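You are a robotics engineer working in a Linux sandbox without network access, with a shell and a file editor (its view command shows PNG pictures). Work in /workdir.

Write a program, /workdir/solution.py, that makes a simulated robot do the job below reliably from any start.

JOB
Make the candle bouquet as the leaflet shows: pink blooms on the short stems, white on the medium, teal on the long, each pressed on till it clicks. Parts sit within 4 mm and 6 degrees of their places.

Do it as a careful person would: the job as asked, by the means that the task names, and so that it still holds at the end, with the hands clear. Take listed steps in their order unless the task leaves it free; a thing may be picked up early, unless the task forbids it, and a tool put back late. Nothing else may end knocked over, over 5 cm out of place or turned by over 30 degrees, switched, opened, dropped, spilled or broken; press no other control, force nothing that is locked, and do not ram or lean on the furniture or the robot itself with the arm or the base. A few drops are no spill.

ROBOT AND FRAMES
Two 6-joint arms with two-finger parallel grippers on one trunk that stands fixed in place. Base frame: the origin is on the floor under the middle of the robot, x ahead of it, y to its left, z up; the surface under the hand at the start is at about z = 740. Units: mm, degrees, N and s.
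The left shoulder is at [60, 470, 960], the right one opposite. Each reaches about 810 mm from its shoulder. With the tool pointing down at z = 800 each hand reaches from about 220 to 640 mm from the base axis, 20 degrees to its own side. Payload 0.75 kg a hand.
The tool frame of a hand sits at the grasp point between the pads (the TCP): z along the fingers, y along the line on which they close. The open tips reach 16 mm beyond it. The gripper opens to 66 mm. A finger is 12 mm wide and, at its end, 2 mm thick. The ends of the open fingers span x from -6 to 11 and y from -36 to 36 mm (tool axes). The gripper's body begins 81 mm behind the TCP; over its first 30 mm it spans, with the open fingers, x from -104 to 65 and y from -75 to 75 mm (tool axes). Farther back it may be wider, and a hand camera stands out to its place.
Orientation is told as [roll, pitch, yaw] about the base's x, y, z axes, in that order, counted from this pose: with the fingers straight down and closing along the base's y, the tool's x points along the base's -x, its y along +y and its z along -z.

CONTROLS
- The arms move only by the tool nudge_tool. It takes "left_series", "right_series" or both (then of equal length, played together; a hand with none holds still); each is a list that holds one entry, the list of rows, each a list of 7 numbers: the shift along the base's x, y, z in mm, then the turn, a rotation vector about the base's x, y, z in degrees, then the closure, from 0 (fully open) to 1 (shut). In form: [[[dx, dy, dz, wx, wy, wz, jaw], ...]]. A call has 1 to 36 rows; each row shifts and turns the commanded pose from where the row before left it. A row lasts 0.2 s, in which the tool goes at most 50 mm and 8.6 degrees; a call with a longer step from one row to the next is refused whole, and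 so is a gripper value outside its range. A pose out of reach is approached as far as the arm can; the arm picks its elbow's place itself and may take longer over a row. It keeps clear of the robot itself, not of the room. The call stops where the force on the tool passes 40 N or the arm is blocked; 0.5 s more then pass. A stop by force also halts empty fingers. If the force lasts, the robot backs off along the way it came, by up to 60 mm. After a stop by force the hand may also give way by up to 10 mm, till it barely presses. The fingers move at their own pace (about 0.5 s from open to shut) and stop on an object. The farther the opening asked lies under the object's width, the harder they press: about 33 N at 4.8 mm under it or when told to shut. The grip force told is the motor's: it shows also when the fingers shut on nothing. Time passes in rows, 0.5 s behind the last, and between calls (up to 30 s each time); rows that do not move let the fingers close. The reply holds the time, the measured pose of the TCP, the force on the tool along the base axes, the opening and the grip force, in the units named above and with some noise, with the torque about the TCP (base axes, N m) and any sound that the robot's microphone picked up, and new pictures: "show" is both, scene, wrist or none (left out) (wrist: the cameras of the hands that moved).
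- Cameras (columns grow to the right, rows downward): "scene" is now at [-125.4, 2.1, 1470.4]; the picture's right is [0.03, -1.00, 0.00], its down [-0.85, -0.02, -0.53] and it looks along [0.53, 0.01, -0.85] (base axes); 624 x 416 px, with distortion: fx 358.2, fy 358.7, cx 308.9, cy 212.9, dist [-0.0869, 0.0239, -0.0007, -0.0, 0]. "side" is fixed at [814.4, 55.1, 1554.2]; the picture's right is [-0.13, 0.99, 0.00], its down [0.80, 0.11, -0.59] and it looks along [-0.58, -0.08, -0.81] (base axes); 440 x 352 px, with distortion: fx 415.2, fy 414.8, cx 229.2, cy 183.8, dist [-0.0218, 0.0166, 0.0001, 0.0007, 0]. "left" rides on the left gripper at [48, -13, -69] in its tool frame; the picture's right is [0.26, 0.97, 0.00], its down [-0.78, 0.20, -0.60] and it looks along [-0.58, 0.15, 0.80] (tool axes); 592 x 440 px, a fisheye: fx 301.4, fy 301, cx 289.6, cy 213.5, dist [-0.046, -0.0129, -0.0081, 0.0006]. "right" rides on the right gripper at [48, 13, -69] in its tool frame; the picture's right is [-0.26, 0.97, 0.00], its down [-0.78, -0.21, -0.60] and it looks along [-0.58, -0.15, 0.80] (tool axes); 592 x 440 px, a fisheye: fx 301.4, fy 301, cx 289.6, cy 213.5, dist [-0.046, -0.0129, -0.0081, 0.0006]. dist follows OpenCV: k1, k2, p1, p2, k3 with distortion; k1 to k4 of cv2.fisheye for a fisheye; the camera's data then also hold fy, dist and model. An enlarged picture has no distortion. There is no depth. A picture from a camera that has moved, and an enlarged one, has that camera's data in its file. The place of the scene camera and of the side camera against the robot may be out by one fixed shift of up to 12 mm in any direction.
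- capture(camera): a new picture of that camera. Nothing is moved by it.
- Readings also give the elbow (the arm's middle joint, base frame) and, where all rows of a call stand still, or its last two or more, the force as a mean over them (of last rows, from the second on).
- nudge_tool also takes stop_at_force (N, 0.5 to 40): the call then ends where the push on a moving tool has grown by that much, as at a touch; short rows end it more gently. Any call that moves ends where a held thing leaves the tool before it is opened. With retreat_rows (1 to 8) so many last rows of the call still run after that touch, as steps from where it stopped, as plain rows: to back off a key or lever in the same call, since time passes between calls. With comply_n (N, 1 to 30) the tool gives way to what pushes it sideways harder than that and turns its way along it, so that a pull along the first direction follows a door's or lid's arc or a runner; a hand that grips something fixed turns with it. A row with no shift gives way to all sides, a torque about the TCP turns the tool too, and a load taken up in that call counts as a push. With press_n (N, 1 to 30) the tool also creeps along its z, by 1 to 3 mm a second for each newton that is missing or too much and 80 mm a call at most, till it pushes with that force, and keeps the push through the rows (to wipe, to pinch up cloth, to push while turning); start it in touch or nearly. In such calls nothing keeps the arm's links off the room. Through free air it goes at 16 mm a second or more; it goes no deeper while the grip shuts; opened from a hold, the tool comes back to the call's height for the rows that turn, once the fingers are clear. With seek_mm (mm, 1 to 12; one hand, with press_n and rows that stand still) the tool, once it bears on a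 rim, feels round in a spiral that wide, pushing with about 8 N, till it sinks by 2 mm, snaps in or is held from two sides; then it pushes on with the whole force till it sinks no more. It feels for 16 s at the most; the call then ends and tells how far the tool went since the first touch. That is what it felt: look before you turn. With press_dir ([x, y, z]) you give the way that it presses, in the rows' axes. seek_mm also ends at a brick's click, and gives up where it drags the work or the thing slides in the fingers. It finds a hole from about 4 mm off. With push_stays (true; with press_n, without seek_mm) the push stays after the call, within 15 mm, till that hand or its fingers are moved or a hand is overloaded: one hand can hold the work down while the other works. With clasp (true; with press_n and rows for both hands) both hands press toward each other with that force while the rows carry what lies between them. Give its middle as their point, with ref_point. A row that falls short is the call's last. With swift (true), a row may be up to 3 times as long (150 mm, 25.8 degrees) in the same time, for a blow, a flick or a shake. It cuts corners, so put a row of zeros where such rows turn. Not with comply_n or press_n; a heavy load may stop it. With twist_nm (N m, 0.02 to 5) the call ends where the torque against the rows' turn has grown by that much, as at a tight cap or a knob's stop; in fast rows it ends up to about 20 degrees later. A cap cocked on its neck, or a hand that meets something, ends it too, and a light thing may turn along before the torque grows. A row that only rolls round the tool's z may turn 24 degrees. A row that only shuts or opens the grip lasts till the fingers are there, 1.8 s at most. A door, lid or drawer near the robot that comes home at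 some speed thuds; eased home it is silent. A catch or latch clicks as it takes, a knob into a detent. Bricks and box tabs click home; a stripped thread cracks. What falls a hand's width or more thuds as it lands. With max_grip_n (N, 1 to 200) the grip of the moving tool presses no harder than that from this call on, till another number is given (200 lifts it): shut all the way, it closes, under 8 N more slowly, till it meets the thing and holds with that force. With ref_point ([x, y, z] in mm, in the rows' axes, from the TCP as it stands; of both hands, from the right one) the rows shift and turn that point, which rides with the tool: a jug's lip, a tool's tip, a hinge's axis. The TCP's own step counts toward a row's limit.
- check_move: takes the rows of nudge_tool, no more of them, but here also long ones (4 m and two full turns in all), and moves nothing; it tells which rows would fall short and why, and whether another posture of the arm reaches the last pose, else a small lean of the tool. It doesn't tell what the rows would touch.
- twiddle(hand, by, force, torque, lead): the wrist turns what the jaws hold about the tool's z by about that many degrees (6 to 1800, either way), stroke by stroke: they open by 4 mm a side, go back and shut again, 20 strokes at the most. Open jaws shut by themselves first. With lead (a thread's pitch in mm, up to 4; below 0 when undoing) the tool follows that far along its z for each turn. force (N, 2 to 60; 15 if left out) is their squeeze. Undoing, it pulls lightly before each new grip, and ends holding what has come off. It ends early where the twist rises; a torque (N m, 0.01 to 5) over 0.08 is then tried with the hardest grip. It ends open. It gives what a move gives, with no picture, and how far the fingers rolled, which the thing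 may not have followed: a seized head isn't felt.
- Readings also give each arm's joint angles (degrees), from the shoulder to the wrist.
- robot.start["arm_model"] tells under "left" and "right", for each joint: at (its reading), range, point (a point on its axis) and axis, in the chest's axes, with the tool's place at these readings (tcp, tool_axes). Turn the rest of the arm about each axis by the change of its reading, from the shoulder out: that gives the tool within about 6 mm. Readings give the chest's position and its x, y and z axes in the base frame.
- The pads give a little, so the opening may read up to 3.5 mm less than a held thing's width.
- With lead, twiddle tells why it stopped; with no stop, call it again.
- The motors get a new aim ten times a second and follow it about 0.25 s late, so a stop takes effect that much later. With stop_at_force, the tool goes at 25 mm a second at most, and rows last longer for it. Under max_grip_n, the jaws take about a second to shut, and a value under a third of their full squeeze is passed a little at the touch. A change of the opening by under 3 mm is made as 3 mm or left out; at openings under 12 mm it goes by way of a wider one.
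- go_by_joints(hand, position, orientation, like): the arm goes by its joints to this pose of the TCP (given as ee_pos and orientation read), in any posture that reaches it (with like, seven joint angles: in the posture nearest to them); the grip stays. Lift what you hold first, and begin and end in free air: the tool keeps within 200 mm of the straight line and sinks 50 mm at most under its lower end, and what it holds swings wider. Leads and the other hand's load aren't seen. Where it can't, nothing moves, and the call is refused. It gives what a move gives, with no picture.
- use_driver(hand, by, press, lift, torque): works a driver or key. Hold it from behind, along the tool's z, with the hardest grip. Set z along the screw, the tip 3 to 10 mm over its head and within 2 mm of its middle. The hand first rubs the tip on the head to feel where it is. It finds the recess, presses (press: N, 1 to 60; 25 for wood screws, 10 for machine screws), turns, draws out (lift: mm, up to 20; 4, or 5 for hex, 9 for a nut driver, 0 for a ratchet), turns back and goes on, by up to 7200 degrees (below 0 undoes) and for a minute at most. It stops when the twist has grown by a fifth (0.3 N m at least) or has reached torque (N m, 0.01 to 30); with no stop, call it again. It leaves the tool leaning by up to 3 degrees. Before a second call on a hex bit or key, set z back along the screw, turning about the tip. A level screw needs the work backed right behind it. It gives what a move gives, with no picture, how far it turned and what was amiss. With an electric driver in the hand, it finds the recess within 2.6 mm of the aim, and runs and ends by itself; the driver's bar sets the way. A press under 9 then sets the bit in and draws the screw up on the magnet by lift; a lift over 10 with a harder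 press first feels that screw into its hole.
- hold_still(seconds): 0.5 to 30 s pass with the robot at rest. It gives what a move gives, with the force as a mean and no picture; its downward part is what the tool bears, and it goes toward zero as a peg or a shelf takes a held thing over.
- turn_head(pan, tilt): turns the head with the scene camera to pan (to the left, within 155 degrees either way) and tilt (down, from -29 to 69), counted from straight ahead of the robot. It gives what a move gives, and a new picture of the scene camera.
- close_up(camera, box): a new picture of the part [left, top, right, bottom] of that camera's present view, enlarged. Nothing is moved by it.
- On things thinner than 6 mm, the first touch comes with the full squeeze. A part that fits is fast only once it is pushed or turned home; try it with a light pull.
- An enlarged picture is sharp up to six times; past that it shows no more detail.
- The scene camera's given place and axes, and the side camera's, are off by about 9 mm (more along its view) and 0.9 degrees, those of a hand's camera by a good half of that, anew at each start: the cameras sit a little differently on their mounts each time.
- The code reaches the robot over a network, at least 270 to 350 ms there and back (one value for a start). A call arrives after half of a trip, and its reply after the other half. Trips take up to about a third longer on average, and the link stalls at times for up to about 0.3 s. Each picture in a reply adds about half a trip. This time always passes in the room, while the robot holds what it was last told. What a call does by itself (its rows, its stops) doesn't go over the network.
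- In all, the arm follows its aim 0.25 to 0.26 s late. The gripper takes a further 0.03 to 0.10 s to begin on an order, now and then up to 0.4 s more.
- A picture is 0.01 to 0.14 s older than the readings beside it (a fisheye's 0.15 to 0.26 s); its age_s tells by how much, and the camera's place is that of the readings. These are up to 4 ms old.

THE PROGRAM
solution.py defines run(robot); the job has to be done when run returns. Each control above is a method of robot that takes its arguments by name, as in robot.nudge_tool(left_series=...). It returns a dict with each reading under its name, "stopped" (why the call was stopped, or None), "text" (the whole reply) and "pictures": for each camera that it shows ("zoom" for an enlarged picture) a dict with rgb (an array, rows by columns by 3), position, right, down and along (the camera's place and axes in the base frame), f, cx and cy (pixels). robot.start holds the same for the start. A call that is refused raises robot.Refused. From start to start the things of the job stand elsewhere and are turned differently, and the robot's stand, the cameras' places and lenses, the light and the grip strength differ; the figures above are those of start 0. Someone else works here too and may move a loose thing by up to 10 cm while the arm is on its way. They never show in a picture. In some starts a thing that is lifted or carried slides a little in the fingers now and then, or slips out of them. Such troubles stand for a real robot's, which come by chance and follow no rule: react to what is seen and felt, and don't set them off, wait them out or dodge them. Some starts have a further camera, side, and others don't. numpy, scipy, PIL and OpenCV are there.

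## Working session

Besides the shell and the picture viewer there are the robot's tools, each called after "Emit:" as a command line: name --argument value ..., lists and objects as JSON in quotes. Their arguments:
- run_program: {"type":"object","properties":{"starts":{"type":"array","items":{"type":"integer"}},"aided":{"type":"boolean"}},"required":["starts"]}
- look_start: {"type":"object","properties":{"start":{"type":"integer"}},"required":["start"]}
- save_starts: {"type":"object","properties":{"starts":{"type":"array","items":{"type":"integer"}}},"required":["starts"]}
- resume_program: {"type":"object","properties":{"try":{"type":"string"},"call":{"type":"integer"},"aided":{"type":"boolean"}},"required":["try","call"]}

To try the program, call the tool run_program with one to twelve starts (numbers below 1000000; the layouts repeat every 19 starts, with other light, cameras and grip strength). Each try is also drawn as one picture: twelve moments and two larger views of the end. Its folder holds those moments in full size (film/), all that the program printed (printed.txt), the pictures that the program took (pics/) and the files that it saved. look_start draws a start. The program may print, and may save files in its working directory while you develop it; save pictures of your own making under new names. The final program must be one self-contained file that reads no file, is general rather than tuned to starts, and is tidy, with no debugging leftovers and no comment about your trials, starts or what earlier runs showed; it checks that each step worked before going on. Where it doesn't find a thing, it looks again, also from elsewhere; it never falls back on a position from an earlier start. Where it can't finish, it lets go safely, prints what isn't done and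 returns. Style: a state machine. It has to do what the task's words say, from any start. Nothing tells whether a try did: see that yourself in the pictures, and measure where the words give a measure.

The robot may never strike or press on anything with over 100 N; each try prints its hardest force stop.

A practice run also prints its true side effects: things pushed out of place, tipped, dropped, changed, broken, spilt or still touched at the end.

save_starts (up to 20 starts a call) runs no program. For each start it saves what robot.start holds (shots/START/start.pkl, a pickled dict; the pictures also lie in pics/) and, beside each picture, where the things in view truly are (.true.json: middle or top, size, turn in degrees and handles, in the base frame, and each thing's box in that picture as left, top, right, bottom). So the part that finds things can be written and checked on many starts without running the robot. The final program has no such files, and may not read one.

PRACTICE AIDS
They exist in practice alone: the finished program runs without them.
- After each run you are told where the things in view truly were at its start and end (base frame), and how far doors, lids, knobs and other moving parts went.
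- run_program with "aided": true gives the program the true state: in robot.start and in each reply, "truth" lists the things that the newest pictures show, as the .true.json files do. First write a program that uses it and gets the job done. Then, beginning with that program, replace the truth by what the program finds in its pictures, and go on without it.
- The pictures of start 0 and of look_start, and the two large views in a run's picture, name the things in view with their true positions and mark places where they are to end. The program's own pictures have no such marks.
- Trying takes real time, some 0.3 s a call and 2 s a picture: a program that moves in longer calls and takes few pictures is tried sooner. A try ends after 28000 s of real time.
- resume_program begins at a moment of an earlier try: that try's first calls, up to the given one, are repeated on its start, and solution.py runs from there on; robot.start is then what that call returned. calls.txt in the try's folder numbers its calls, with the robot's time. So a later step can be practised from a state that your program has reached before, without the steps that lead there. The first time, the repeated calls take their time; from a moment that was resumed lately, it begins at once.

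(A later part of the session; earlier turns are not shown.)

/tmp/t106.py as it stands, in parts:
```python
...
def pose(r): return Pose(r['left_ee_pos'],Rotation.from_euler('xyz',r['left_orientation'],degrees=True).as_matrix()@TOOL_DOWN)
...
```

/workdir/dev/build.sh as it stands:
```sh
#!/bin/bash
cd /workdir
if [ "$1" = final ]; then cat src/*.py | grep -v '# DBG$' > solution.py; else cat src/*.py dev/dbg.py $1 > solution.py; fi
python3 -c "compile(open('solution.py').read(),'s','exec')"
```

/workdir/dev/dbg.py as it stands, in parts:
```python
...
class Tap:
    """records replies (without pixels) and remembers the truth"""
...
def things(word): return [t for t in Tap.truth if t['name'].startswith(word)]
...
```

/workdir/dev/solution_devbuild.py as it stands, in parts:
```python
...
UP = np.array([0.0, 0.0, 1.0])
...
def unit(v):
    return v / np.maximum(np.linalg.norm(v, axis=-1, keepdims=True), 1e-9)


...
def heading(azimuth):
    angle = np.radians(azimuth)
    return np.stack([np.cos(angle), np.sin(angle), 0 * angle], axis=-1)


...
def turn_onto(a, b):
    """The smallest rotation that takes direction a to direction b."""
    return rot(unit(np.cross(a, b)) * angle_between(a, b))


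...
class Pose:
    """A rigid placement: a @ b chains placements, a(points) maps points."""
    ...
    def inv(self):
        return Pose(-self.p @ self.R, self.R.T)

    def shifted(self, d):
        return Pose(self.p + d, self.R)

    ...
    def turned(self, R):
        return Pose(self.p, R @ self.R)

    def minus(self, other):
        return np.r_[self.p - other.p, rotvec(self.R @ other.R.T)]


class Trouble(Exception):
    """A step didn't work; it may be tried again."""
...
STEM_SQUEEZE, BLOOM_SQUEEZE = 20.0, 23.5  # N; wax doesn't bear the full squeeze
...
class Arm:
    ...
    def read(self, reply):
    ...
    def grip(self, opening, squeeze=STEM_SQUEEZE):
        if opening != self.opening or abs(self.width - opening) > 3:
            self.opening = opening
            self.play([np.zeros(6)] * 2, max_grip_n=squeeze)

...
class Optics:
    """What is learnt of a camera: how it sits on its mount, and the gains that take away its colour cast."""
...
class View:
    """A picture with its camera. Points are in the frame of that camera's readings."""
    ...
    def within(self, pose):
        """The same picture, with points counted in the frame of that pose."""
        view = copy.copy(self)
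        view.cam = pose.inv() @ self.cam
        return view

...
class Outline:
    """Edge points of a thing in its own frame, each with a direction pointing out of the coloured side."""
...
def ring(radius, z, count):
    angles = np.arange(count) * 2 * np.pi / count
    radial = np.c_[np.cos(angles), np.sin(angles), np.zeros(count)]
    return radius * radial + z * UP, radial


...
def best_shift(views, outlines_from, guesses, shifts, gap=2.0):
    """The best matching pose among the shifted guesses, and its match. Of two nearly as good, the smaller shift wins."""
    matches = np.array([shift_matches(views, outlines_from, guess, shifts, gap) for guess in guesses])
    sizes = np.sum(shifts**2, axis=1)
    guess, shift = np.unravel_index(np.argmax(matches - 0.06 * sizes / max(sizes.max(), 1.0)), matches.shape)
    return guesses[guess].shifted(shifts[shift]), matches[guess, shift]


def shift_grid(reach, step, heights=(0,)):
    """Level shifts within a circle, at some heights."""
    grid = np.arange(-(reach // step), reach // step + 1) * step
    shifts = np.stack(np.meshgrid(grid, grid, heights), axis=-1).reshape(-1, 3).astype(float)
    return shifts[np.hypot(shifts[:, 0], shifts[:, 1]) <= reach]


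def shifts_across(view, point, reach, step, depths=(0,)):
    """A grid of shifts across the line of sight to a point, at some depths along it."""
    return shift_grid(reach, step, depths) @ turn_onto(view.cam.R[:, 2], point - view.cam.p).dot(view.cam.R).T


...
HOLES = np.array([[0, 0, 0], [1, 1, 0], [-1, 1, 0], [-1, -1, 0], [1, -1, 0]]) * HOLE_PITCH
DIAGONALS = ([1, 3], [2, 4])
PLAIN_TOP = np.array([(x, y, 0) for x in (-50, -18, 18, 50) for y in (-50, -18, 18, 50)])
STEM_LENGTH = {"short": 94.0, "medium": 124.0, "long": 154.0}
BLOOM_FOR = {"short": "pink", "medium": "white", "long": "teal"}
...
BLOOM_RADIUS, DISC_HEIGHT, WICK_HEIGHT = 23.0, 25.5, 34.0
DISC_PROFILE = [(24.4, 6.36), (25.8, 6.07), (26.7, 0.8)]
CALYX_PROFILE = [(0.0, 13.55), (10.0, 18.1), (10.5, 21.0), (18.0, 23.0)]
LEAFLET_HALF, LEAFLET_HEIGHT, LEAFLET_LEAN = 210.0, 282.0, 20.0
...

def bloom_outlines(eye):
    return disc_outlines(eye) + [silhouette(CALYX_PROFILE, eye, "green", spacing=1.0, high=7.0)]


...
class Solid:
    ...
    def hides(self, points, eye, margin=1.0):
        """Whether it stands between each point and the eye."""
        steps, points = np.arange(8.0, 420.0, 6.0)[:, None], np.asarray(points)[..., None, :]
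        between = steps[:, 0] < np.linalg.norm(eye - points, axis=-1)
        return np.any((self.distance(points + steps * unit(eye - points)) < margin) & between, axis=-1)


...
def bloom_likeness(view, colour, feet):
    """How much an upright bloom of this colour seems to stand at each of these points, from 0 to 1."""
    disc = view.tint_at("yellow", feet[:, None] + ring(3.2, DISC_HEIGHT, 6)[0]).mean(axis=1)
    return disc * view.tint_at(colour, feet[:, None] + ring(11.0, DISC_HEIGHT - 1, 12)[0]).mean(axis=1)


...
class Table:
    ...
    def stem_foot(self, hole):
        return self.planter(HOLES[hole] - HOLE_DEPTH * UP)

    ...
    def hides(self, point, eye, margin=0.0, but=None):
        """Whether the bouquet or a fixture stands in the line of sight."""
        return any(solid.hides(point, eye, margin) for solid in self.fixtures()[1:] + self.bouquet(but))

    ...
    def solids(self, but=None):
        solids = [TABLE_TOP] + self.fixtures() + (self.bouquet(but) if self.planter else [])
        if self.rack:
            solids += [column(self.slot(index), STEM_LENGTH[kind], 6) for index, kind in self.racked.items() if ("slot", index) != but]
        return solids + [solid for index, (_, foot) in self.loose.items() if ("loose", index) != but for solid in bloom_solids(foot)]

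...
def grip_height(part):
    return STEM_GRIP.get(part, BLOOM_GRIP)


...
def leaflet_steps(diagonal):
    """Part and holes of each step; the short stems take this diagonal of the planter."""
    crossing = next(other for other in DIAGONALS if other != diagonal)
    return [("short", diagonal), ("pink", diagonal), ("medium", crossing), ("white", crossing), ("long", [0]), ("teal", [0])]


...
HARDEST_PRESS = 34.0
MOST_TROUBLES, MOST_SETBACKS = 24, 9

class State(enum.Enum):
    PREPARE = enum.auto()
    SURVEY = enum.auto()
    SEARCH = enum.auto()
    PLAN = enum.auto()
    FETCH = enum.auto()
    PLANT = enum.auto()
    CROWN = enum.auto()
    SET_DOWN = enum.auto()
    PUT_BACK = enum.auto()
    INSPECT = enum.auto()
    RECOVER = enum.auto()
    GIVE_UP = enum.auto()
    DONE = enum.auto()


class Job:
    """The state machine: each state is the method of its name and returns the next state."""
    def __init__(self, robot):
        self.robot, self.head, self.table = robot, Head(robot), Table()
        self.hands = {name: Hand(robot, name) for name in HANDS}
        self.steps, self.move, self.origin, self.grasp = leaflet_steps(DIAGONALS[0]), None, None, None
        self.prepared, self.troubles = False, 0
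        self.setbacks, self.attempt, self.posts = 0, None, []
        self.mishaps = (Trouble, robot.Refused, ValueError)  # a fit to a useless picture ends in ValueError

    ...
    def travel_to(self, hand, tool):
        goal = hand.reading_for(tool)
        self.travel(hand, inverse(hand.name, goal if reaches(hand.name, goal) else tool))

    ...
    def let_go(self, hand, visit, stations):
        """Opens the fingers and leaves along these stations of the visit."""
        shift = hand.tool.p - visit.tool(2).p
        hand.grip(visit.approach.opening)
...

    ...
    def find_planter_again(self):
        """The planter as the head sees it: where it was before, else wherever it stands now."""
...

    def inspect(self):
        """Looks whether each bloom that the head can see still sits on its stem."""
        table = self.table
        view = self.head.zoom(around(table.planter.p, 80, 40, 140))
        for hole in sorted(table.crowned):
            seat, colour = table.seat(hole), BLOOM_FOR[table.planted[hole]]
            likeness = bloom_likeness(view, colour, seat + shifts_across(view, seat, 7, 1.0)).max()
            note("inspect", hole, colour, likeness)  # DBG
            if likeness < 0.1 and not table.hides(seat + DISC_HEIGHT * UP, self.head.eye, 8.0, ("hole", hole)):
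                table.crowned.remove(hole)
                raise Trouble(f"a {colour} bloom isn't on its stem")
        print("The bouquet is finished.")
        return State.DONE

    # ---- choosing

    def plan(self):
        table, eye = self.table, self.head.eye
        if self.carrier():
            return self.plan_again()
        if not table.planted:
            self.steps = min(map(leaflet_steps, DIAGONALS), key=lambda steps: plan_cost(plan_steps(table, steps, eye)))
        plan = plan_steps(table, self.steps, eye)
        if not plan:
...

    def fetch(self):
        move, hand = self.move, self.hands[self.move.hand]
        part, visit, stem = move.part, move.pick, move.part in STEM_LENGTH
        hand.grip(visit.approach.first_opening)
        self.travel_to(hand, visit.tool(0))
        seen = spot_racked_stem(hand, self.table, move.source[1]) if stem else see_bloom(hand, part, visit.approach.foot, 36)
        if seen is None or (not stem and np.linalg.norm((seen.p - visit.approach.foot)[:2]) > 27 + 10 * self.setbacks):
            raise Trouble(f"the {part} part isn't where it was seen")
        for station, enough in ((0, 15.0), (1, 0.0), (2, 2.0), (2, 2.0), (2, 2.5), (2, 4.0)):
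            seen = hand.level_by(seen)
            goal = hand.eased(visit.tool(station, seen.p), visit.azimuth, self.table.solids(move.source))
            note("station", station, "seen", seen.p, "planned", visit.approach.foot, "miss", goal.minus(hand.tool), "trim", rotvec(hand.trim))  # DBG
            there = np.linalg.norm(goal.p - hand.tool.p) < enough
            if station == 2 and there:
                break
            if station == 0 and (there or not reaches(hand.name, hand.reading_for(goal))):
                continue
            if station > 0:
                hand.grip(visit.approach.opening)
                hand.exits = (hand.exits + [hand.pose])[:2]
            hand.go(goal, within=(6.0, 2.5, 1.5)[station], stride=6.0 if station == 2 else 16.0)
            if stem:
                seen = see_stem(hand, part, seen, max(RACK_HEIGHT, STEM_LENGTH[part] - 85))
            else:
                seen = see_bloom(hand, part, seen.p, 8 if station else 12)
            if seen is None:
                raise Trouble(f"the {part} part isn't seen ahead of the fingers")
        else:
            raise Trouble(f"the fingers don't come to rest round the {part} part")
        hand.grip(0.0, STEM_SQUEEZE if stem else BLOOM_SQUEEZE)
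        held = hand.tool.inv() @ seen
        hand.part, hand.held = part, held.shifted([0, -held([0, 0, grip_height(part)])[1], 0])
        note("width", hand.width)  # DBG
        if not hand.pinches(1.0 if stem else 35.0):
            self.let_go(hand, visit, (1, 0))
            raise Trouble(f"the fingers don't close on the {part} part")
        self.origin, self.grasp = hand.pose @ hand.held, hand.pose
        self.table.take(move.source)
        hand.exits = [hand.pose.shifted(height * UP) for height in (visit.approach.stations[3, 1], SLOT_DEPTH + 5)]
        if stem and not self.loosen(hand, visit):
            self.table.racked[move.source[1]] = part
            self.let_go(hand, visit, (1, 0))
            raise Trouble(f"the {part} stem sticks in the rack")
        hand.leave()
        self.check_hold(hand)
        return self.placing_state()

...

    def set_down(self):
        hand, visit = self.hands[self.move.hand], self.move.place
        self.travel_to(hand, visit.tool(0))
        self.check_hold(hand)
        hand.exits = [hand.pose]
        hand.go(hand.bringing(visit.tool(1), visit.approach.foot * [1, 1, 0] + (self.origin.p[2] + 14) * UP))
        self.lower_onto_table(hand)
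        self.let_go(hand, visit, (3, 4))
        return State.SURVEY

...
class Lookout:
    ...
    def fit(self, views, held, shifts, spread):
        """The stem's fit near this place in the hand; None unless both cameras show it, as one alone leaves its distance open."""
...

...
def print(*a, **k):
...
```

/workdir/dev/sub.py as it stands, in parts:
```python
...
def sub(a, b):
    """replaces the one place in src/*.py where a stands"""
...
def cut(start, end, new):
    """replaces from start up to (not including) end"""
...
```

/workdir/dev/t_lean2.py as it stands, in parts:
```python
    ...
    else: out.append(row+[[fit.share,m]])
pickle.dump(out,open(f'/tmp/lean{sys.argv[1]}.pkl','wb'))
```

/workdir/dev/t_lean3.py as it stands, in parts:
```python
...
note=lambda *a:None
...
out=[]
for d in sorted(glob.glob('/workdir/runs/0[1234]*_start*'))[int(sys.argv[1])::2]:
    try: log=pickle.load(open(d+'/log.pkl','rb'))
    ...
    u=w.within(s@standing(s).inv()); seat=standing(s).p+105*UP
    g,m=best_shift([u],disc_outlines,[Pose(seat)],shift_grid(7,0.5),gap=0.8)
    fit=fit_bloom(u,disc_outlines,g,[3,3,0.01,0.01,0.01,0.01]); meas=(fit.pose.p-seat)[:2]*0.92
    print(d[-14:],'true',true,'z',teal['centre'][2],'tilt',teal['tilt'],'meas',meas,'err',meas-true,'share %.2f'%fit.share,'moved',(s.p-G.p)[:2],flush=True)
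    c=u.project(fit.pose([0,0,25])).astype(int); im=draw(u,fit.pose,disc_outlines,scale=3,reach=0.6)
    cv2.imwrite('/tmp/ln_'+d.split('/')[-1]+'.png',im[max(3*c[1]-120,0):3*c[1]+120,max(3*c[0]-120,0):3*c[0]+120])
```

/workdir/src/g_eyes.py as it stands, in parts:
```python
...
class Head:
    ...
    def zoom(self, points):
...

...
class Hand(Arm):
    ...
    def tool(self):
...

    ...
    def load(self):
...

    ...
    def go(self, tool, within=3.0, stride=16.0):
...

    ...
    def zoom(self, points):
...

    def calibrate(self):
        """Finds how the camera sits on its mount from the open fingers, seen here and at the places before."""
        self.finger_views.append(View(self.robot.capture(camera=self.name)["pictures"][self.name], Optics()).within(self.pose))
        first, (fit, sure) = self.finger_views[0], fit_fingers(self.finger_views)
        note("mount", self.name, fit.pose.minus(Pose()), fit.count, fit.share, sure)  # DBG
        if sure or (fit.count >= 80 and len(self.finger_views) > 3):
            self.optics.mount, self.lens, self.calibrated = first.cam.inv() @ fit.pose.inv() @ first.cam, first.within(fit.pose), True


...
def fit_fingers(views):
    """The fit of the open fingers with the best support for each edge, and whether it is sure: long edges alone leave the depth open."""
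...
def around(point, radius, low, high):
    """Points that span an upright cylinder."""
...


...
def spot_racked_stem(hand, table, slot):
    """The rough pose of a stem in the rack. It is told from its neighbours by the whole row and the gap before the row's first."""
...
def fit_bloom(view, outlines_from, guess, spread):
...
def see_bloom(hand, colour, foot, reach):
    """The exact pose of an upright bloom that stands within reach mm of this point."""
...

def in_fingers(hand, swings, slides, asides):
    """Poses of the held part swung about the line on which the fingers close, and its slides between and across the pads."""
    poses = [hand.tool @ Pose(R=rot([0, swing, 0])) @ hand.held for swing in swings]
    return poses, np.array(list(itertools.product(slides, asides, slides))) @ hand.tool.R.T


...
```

View /tmp/m.png

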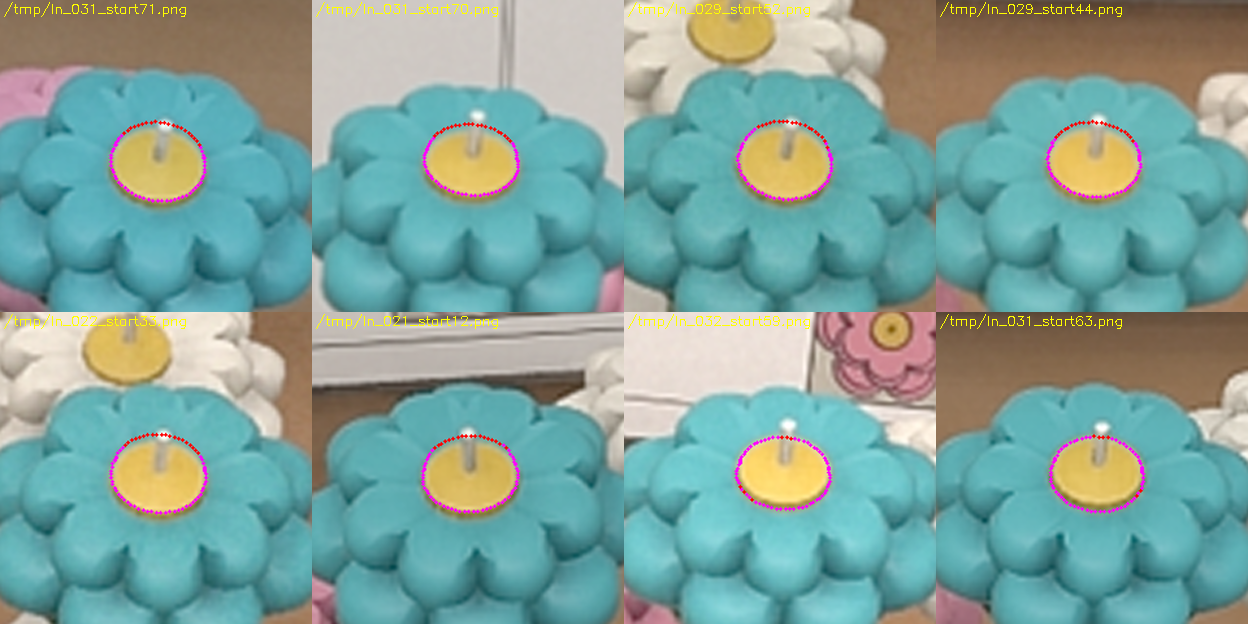

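```bash
cd /workdir && python3 - <<'E'
s=open('dev/t_lean3.py').read()
s=s.replace("out=[]\n","""out=[]
def rim_outlines(eye):
    rim, radial = ring(DISC_PROFILE[1][1], DISC_PROFILE[1][0], 64)
    far = radial @ unit(eye * [1, 1, 0]) < 0.25
    return [Outline(rim[far], radial[far], "gold")]
""",1).replace("disc_outlines","rim_outlines").replace("    c=u.project","    out.append([*true,*meas,fit.share])\n    c=u.project")+"pickle.dump(out,open(f'/tmp/lean{sys.argv[1]}.pkl','wb'))\n"
open('dev/t_lean3.py','w').write(s)
E
(python3 dev/t_lean3.py 0 > /tmp/l0.txt & python3 dev/t_lean3.py 1 > /tmp/l1.txt; wait); python3 - <<'E'
import pickle,numpy as np
np.set_printoptions(precision=2,suppress=True,linewidth=200)
a=np.array(pickle.load(open('/tmp/lean0.pkl','rb'))+pickle.load(open('/tmp/lean1.pkl','rb')))
e=a[:,2:4]-a[:,:2]; print(len(a),e.mean(0),e.std(0),np.abs(e).max(0),a[:,4].min())
print(np.sort(np.linalg.norm(a[:,2:4]-e.mean(0),axis=1)))
E
```

```text
81 [ 0.32 -0.05] [0.45 0.37] [1.2  0.83] 0.8108108108108109
[0.48 0.71 0.91 1.05 1.3  1.55 1.77 1.95 2.23 2.24 2.41 2.51 2.6  2.6  2.62 2.69 2.75 2.77 2.79 2.81 2.82 2.85 2.85 2.85 2.87 2.91 2.91 2.96 2.97 3.02 3.04 3.05 3.05 3.06 3.11 3.12 3.14 3.16 3.16
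 3.17 3.17 3.18 3.18 3.19 3.19 3.2  3.24 3.25 3.27 3.27 3.28 3.34 3.37 3.37 3.39 3.41 3.42 3.51 3.51 3.53 3.54 3.55 3.56 3.57 3.58 3.59 3.61 3.62 3.64 3.66 3.66 3.69 3.69 3.73 3.73 3.76 3.78 3.78
 3.86 3.89 4.  ]
```

```bash
cd /workdir && cat > /tmp/ed.py <<'E'
exec(open('/workdir/dev/sub.py').read())
sub('''def bloom_outlines(eye):''','''def rim_outlines(eye):
    """The far half of that middle's rim. From a distance the near half shows as two edges that are easily mixed up."""
    rim, radial = ring(*FAR_RIM, 64)
    far = radial @ unit(eye * [1, 1, 0]) < 0.25
    return [Outline(rim[far], radial[far], "gold")]


def bloom_outlines(eye):''')
sub('''CALYX_PROFILE = [''','''FAR_RIM = (6.15, 26.0)  # radius and height
CALYX_PROFILE = [''')
sub('''def in_fingers(''','''def see_lean(view, seat):
    """How far the top of a seated bloom is from straight over this seat; None if it isn't seen."""
    guess, _ = best_shift([view], rim_outlines, [Pose(seat)], shift_grid(7, 0.5), gap=0.8)
    fit = fit_bloom(view, rim_outlines, guess, [3, 3, 0.01, 0.01, 0.01, 0.01])
    return fit.pose.p - seat if fit.share > 0.6 else None


def in_fingers(''')
cut('''        self.finger_views.append(View(''','''        note("mount"''','''        first, view = self.finger_views[0], View(self.robot.capture(camera=self.name)["pictures"][self.name], Optics())
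        view.cam = first.cam
        self.finger_views.append(view)
        fit, sure = fit_fingers(self.finger_views)
''')
sub('''MOST_TROUBLES, MOST_SETBACKS = 24, 9''','''MOST_TROUBLES, MOST_SETBACKS, MOST_STRAIGHTENINGS = 24, 9, 4
TOLERANCE, GOOD_LEAN = 4.0, 3.5''')
sub('''    RECOVER = enum.auto()''','''    STRAIGHTEN = enum.auto()
    RECOVER = enum.auto()''')
sub('''        self.prepared, self.troubles = False, 0
''','''        self.prepared, self.troubles, self.lean, self.straightenings = False, 0, None, 0
''')
cut('''    def inspect(self):''','''    # ---- choosing''','''    def inspect(self):
        """Looks whether each bloom that the head can see still sits on its stem, and how far the tallest leans in its loose hole."""
        table, seen = self.table, self.find_planter_again()
        view = self.head.zoom(around(table.planter.p, 80, 40, 140)).within(seen @ table.planter.inv())
        for hole in sorted(table.crowned):
            seat, colour = table.seat(hole), BLOOM_FOR[table.planted[hole]]
            likeness = bloom_likeness(view, colour, seat + shifts_across(view, seat, 7, 1.0)).max()
            note("inspect", hole, colour, likeness)  # DBG
            if likeness < 0.1 and not table.hides(seat + DISC_HEIGHT * UP, self.head.eye, 8.0, ("hole", hole)):
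                table.crowned.remove(hole)
                raise Trouble(f"a {colour} bloom isn't on its stem")
        self.lean = see_lean(view, table.seat(CENTRE))
        if self.lean is None:
            raise Trouble("the tallest bloom isn't seen near its place")
        offset = np.linalg.norm(self.lean)
        note("lean", self.lean, offset, lean_truth(self))  # DBG
        if offset > GOOD_LEAN and self.move.hole == CENTRE and self.straightenings < MOST_STRAIGHTENINGS:
            return State.STRAIGHTEN
        print("The bouquet is finished." if offset < TOLERANCE else "Not done: setting the long stem upright.", end=" ")
        print(f"Its top is {offset:.1f} mm off the middle.")
        return State.DONE

''')
sub('''DIAGONALS = ([1, 3], [2, 4])''','''CENTRE, DIAGONALS = 0, ([1, 3], [2, 4])''')
sub('''    return [("short", diagonal), ("pink", diagonal), ("medium", crossing), ("white", crossing), ("long", [0]), ("teal", [0])]''',
'''    return [("short", diagonal), ("pink", diagonal), ("medium", crossing), ("white", crossing), ("long", [CENTRE]), ("teal", [CENTRE])]''')
cut('''    def fetch(self):''','''        if seen is None or (not stem and''','''    def reach_round(self, hand, part, visit):
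        """Brings the open fingers round a part, guided by the hand's camera, and gives the part's pose."""
        stem = part in STEM_LENGTH
        hand.grip(visit.approach.first_opening)
        self.travel_to(hand, visit.tool(0))
        seen = spot_racked_stem(hand, self.table, visit.approach.but[1]) if stem else see_bloom(hand, part, visit.approach.foot, 36)
''')
sub('''self.table.solids(move.source))''','''self.table.solids(visit.approach.but))''')
sub('''            if station == 2 and there:
                break
''','''            if station == 2 and there:
                return seen
''')
cut('''        else:
            raise Trouble(f"the fingers don't come to rest round''','''        note("width"''','''        raise Trouble(f"the fingers don't come to rest round the {part} part")

    def close_on(self, hand, part, seen):
        """Shuts the fingers, which draw the part to their middle."""
        hand.grip(0.0, STEM_SQUEEZE if part in STEM_LENGTH else BLOOM_SQUEEZE)
        held = hand.tool.inv() @ seen
        hand.part, hand.held = part, held.shifted([0, -held([0, 0, grip_height(part)])[1], 0])

    def fetch(self):
        move, hand = self.move, self.hands[self.move.hand]
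        part, visit, stem = move.part, move.pick, move.part in STEM_LENGTH
        self.close_on(hand, part, self.reach_round(hand, part, visit))
''')
sub('''    def set_down(self):''','''    def straighten(self):
        """Takes hold of the tallest bloom once more and turns its stem upright about the foot."""
        move, hand = self.move, self.hands[self.move.hand]
        self.straightenings += 1
        seen = self.reach_round(hand, move.part, move.place)
        shaft = self.table.seat(CENTRE) + DISC_HEIGHT * UP + self.lean - self.table.stem_foot(CENTRE)
        try:
            self.close_on(hand, move.part, seen)
            upright = turn_onto(shaft, UP)
            goal = hand.tool.turned(upright).shifted((seen.p - self.lean - hand.load.p) * [1, 1, 0])
            note("closed", hand.width, hand.force, "way", goal.minus(hand.tool), lean_truth(self))  # DBG
            hand.go(goal, within=0.8, stride=2.0)
            note("moved", hand.force, "miss", goal.minus(hand.tool), lean_truth(self))  # DBG
        finally:
            self.let_go(hand, move.place, (3, 4))
        return State.SURVEY

    def set_down(self):''')
E
python3 /tmp/ed.py && cat >> dev/dbg.py <<'E'
def lean_truth(job):
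    if Tap.truth:
        job.robot.capture(camera='scene'); t, b = things('teal'), things('planter')
        return t and b and ('TRUE', (np.array(t[0]['centre']) - b[0]['centre']).tolist(), t[0]['tilt'], b[0]['centre'][:2])
E
dev/build.sh && python3 dev/lint.py; grep -n "STRAIGHT\|INSPECT" runs/040_start1015/notes.txt; tail -32 runs/040_start1015/notes.txt | cut -c1-160; python3 - <<'E'
s=open('dev/t_lean3.py').read()
i=s.index('def rim_outlines'); j=s.index('for d in')
open('dev/t_lean3.py','w').write(s[:i]+s[j:])
E
(python3 dev/t_lean3.py 0 > /tmp/l0.txt & python3 dev/t_lean3.py 1 > /tmp/l1.txt; wait); python3 - <<'E'
import pickle,numpy as np
np.set_printoptions(precision=2,suppress=True,linewidth=200)
a=np.array(pickle.load(open('/tmp/lean0.pkl','rb'))+pickle.load(open('/tmp/lean1.pkl','rb')))
e=a[:,2:4]-a[:,:2]; print(len(a),e.mean(0),e.std(0),np.abs(e).max(0),a[:,4].min())
print(np.sort(np.linalg.norm(a[:,2:4]/0.92,axis=1)))
E
```

```text
unused import os
unused def prepare 1493
unused def survey 1572
unused def inspect 1593
unused def fetch 1697
unused def plant 1727
unused def crown 1768
unused def straighten 1823
unused def set_down 1840
unused def give_up 1892
unused attr world 2035
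undefined draw 2026
2058 lines; longest 230 over140 7
455:[458 835s] == INSPECT
[431 793s] == CROWN
[435 801s] stem [-4.14 -1.38  1.46 -0.38  1.21 -0.  ] 95 0.94 [1.21 1.29 0.38 0.5  0.47 1.  ]
[436 801s] bloom [ 0.2   1.16  0.28  4.91 -2.72 -0.  ] 104 0.89 [0.11 0.11 0.06 0.26 0.25 1.  ]
[436 801s] held change [-0.25  0.53  0.11 -0.64  0.44  0.38]
[436 801s] miss 26 [ 8.14 14.33 -5.71  0.19  1.08 -0.31] trim [-0.12  0.37  0.49]
[439 806s] stem [-0.01 -0.33  0.02  0.1  -0.12 -0.  ] 84 0.82 [1.03 0.97 0.29 0.37 0.4  1.  ]
[439 806s] miss 14 [ -0.77  -1.14 -10.79   0.22  -0.31   0.14] trim [-0.15  0.52  0.51]
[442 809s] stem [ 0.19  1.02  0.32  0.02 -0.05 -0.  ] 83 0.81 [1.1  1.03 0.26 0.39 0.42 1.  ]
[442 809s] miss 14 [ 0.17  0.14  0.9   0.1  -0.05 -0.25] trim [-0.17  0.57  0.52]
[442 809s]    truth above [ -1.   2. 103.] tilts 1 1 world err [1.43 1.23 2.  ]
[443 812s] engaged [ 0.03 -0.04  1.9  -0.05  0.11  0.31] [0.4 0.  2.4]
[444 814s] press 4.0 [ 1.73 -0.14  1.2   0.38 -0.31 -0.25] [1.21 1.36 7.38] 
[445 816s] press 7.0 [ 1.03 -0.14  1.1   0.14 -0.13 -0.25] [-2.59 -3.25  8.77] 
[446 818s] press 10.0 [ 1.33  0.36  1.    0.25 -0.32 -0.21] [ 1.57  1.65 12.75] 
[447 820s] press 13.0 [ 1.33  0.56  0.1   0.33 -0.37 -0.01] [ 2.66  2.96 16.54] 
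[448 822s]    reply nudge_tool None snap
[448 822s] press 16.0 [ 0.63 -0.34 -0.9  -0.   -0.33  0.07] [ 0.58  0.85 19.78] snap
[453 829s] bloom [-0.89 -1.36  1.02 -0.9   0.93 -0.  ] 71 0.95 [0.57 0.59 0.45 0.61 0.62 1.  ]
[453 829s] seated [-1.83 -0.2   1.22]
[453 829s] == SURVEY
[455 835s] planter [ 0.05 -0.    0.12  0.05  0.02 -0.01] 128 0.84
[457 835s] survey planter [424.2   13.39] 3.4 rack [312.8 260. ] 0 leaflet (array([611.,  61.]), 16) []
[458 835s]    errors [('pl', [2, 0])]
[458 835s] == PLAN
[458 835s] == INSPECT
[459 835s] inspect 0 teal 0.96
[459 835s] inspect 1 pink 0.94
[459 835s] inspect 2 white 0.95
[459 835s] inspect 3 pink 0.96
[459 835s] inspect 4 white 0.96
[459 835s] The bouquet is finished.
[459 835s] cpu 67 calls 459 time 835.2
81 [ 0.03 -0.04] [0.46 0.38] [1.21 0.84] 0.8108108108108109
[0.46 0.78 1.06 1.17 1.46 1.73 1.86 2.1  2.44 2.47 2.68 2.75 2.85 2.87 2.89 2.89 2.99 3.01 3.02 3.03 3.04 3.11 3.13 3.15 3.2  3.2  3.23 3.25 3.31 3.32 3.32 3.32 3.35 3.36 3.37 3.41 3.41 3.41 3.43
 3.47 3.47 3.47 3.48 3.48 3.5  3.5  3.53 3.56 3.57 3.59 3.62 3.66 3.66 3.67 3.68 3.72 3.74 3.76 3.8  3.81 3.84 3.85 3.86 3.87 3.88 3.91 3.92 3.93 3.98 3.98 3.99 4.   4.   4.03 4.05 4.06 4.07 4.08
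 4.18 4.21 4.33]
```

```bash
cd /workdir && cat > dev/inject3.py <<'E'
_inspect = Job.inspect
_rng = np.random.default_rng(5)
def inspect(self):
    state = _inspect(self)
    self.fakes = getattr(self, 'fakes', 0)
    if state is State.DONE and self.fakes < 5:
        self.fakes += 1; self.straightenings = -1
        self.lean = self.lean - 4.2 * heading(_rng.uniform(0, 360))
        note('FAKE', self.lean)
        return State.STRAIGHTEN
    return state
Job.inspect = inspect
E
dev/build.sh dev/inject3.py
```

```text
(no output)
```

Emit:
run_program --starts '[107,104,98,101]' --aided true

```text
start 107: the program ran to its end; ended at 1181 s after 716 calls; force stops 0; side effects: none; picture: runs/048_start107/film.png
truly, at the start (base frame, mm): planter block middle [403.0, 30.0, 770.0], turned -88.0 degrees; short stem middle [310.0, 260.0, 792.0], turned -90.0 degrees; short stem middle [355.0, 260.0, 792.0], turned -90.0 degrees; medium stem middle [399.0, 260.0, 807.0], turned -90.0 degrees; medium stem middle [446.0, 261.0, 807.0], turned -90.0 degrees; long stem middle [492.0, 259.0, 822.0], turned -90.0 degrees; pink bloom candle middle [284.0, -44.0, 753.0], turned -3.0 degrees; pink bloom candle middle [396.0, -155.0, 753.0], turned -100.0 degrees; white bloom candle middle [388.0, 163.0, 753.0], turned -133.0 degrees; white bloom candle middle [315.0, -117.0, 753.0], turned 177.0 degrees; teal bloom candle middle [513.0, -110.0, 753.0], turned 156.0 degrees; bouquet leaflet middle [685.0, 130.0, 873.0], turned -85.0 degrees
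truly, at the end (base frame, mm): planter block middle [403.0, 31.0, 770.0], turned -88.0 degrees; short stem middle [369.0, -6.0, 807.0], turned -102.0 degrees; short stem middle [438.0, 68.0, 807.0], turned -129.0 degrees; medium stem middle [365.0, 66.0, 822.0], turned -115.0 degrees; medium stem middle [440.0, -3.0, 822.0], turned -96.0 degrees; long stem middle [404.0, 30.0, 837.0], turned -80.0 degrees; pink bloom candle middle [369.0, -5.0, 858.0], turned -67.0 degrees; pink bloom candle middle [439.0, 67.0, 858.0], turned -49.0 degrees; white bloom candle middle [364.0, 68.0, 888.0], turned 157.0 degrees; white bloom candle middle [441.0, -1.0, 888.0], turned 169.0 degrees; teal bloom candle middle [405.0, 30.0, 918.0], turned 140.0 degrees; silicone plug middle [500.0, -613.0, 753.0], turned -90.0 degrees
The bouquet is finished. Its top is 3.2 mm off the middle.
The bouquet is finished. Its top is 3.2 mm off the middle.
The bouquet is finished. Its top is 0.6 mm off the middle.
The bouquet is finished. Its top is 1.1 mm off the middle.
The bouquet is finished. Its top is 3.2 mm off the middle.
The bouquet is finished. Its top is 2.4 mm off the middle.
cpu 92 calls 716 time 1176.1

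start 104: the program ran to its end; ended at 1311 s after 809 calls; force stops 0; side effects: none; picture: runs/048_start104/film.png
truly, at the start (base frame, mm): planter block middle [403.0, -5.0, 770.0], turned -7.0 degrees; short stem middle [360.0, 160.0, 792.0], turned -90.0 degrees; short stem middle [405.0, 160.0, 792.0], turned -90.0 degrees; medium stem middle [449.0, 160.0, 807.0], turned -90.0 degrees; medium stem middle [496.0, 161.0, 807.0], turned -90.0 degrees; long stem middle [542.0, 159.0, 822.0], turned -90.0 degrees; pink bloom candle middle [325.0, -294.0, 753.0], turned -165.0 degrees; pink bloom candle middle [423.0, -210.0, 753.0], turned -55.0 degrees; white bloom candle middle [558.0, -89.0, 753.0], turned 80.0 degrees; white bloom candle middle [568.0, -181.0, 753.0], turned 89.0 degrees; teal bloom candle middle [435.0, -303.0, 753.0], turned 113.0 degrees
truly, at the end (base frame, mm): planter block middle [402.0, -4.0, 770.0], turned -6.0 degrees; short stem middle [362.0, -37.0, 807.0], turned -99.0 degrees; short stem middle [442.0, 27.0, 807.0], turned -91.0 degrees; medium stem middle [371.0, 36.0, 822.0], turned -101.0 degrees; medium stem middle [434.0, -45.0, 822.0], turned -108.0 degrees; long stem middle [402.0, -4.0, 837.0], turned -118.0 degrees; pink bloom candle middle [440.0, 26.0, 858.0], turned -179.0 degrees; pink bloom candle middle [361.0, -38.0, 858.0], turned -26.0 degrees; white bloom candle middle [373.0, 38.0, 888.0], turned 79.0 degrees; white bloom candle middle [433.0, -46.0, 888.0], turned 139.0 degrees; teal bloom candle middle [400.0, -3.0, 918.0], turned 167.0 degrees
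The bouquet is finished. Its top is 2.8 mm off the middle.
The bouquet is finished. Its top is 3.2 mm off the middle.
The bouquet is finished. Its top is 3.5 mm off the middle.
The bouquet is finished. Its top is 2.9 mm off the middle.
The bouquet is finished. Its top is 3.5 mm off the middle.
The bouquet is finished. Its top is 3.0 mm off the middle.
cpu 103 calls 809 time 1305.8

start 98: the program ran to its end; ended at 1088 s after 670 calls; force stops 0; side effects: none; picture: runs/048_start98/film.png
truly, at the start (base frame, mm): planter block middle [452.0, 28.0, 770.0], turned -105.0 degrees; short stem middle [310.0, 160.0, 792.0], turned -90.0 degrees; short stem middle [355.0, 160.0, 792.0], turned -90.0 degrees; medium stem middle [399.0, 160.0, 807.0], turned -90.0 degrees; medium stem middle [446.0, 161.0, 807.0], turned -90.0 degrees; long stem middle [492.0, 159.0, 822.0], turned -90.0 degrees; pink bloom candle middle [468.0, -281.0, 753.0], turned 62.0 degrees; pink bloom candle middle [376.0, -94.0, 753.0], turned -115.0 degrees; white bloom candle middle [370.0, -170.0, 753.0], turned 168.0 degrees; white bloom candle middle [263.0, -257.0, 753.0], turned 96.0 degrees; teal bloom candle middle [281.0, -114.0, 753.0], turned -128.0 degrees
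truly, at the end (base frame, mm): planter block middle [452.0, 28.0, 770.0], turned -105.0 degrees; short stem middle [426.0, 71.0, 807.0], turned -79.0 degrees; short stem middle [477.0, -15.0, 807.0], turned -98.0 degrees; medium stem middle [497.0, 54.0, 822.0], turned -97.0 degrees; medium stem middle [407.0, 1.0, 822.0], turned -111.0 degrees; long stem middle [452.0, 27.0, 837.0], turned -136.0 degrees; pink bloom candle middle [425.0, 70.0, 858.0], turned 127.0 degrees; pink bloom candle middle [477.0, -14.0, 858.0], turned -126.0 degrees; white bloom candle middle [499.0, 54.0, 888.0], turned -164.0 degrees; white bloom candle middle [406.0, 0.0, 888.0], turned 55.0 degrees; teal bloom candle middle [453.0, 27.0, 918.0], turned -93.0 degrees
The bouquet is finished. Its top is 3.0 mm off the middle.
The bouquet is finished. Its top is 3.2 mm off the middle.
The bouquet is finished. Its top is 2.8 mm off the middle.
The bouquet is finished. Its top is 3.5 mm off the middle.
The bouquet is finished. Its top is 3.5 mm off the middle.
The bouquet is finished. Its top is 2.3 mm off the middle.
cpu 94 calls 670 time 1083.3

start 101: the program ran to its end; ended at 1340 s after 849 calls; force stops 0; side effects: none; picture: runs/048_start101/film.png
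truly, at the start (base frame, mm): planter block middle [360.0, -80.0, 770.0], turned -90.0 degrees; short stem middle [260.0, 110.0, 792.0], turned -90.0 degrees; short stem middle [305.0, 110.0, 792.0], turned -90.0 degrees; medium stem middle [349.0, 110.0, 807.0], turned -90.0 degrees; medium stem middle [396.0, 111.0, 807.0], turned -90.0 degrees; long stem middle [442.0, 109.0, 822.0], turned -90.0 degrees; pink bloom candle middle [269.0, -193.0, 753.0], turned 39.0 degrees; pink bloom candle middle [310.0, -293.0, 753.0], turned 16.0 degrees; white bloom candle middle [480.0, -72.0, 753.0], turned 104.0 degrees; white bloom candle middle [405.0, -374.0, 753.0], turned -26.0 degrees; teal bloom candle middle [388.0, 29.0, 753.0], turned -80.0 degrees; bouquet leaflet middle [665.0, -59.0, 873.0], turned -90.0 degrees
truly, at the end (base frame, mm): planter block middle [359.0, -81.0, 770.0], turned -90.0 degrees; short stem middle [396.0, -45.0, 807.0], turned 172.0 degrees; short stem middle [324.0, -117.0, 807.0], turned -105.0 degrees; medium stem middle [322.0, -45.0, 822.0], turned -78.0 degrees; medium stem middle [396.0, -118.0, 822.0], turned -76.0 degrees; long stem middle [361.0, -81.0, 837.0], turned -83.0 degrees; pink bloom candle middle [397.0, -46.0, 858.0], turned -33.0 degrees; pink bloom candle middle [326.0, -117.0, 858.0], turned -28.0 degrees; white bloom candle middle [396.0, -119.0, 888.0], turned 22.0 degrees; white bloom candle middle [320.0, -45.0, 888.0], turned 70.0 degrees; teal bloom candle middle [362.0, -82.0, 918.0], turned -71.0 degrees
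The bouquet is finished. Its top is 2.1 mm off the middle.
The bouquet is finished. Its top is 3.3 mm off the middle.
The bouquet is finished. Its top is 3.0 mm off the middle.
The bouquet is finished. Its top is 3.3 mm off the middle.
The bouquet is finished. Its top is 3.4 mm off the middle.
The bouquet is finished. Its top is 3.3 mm off the middle.
cpu 110 calls 849 time 1335.8
```

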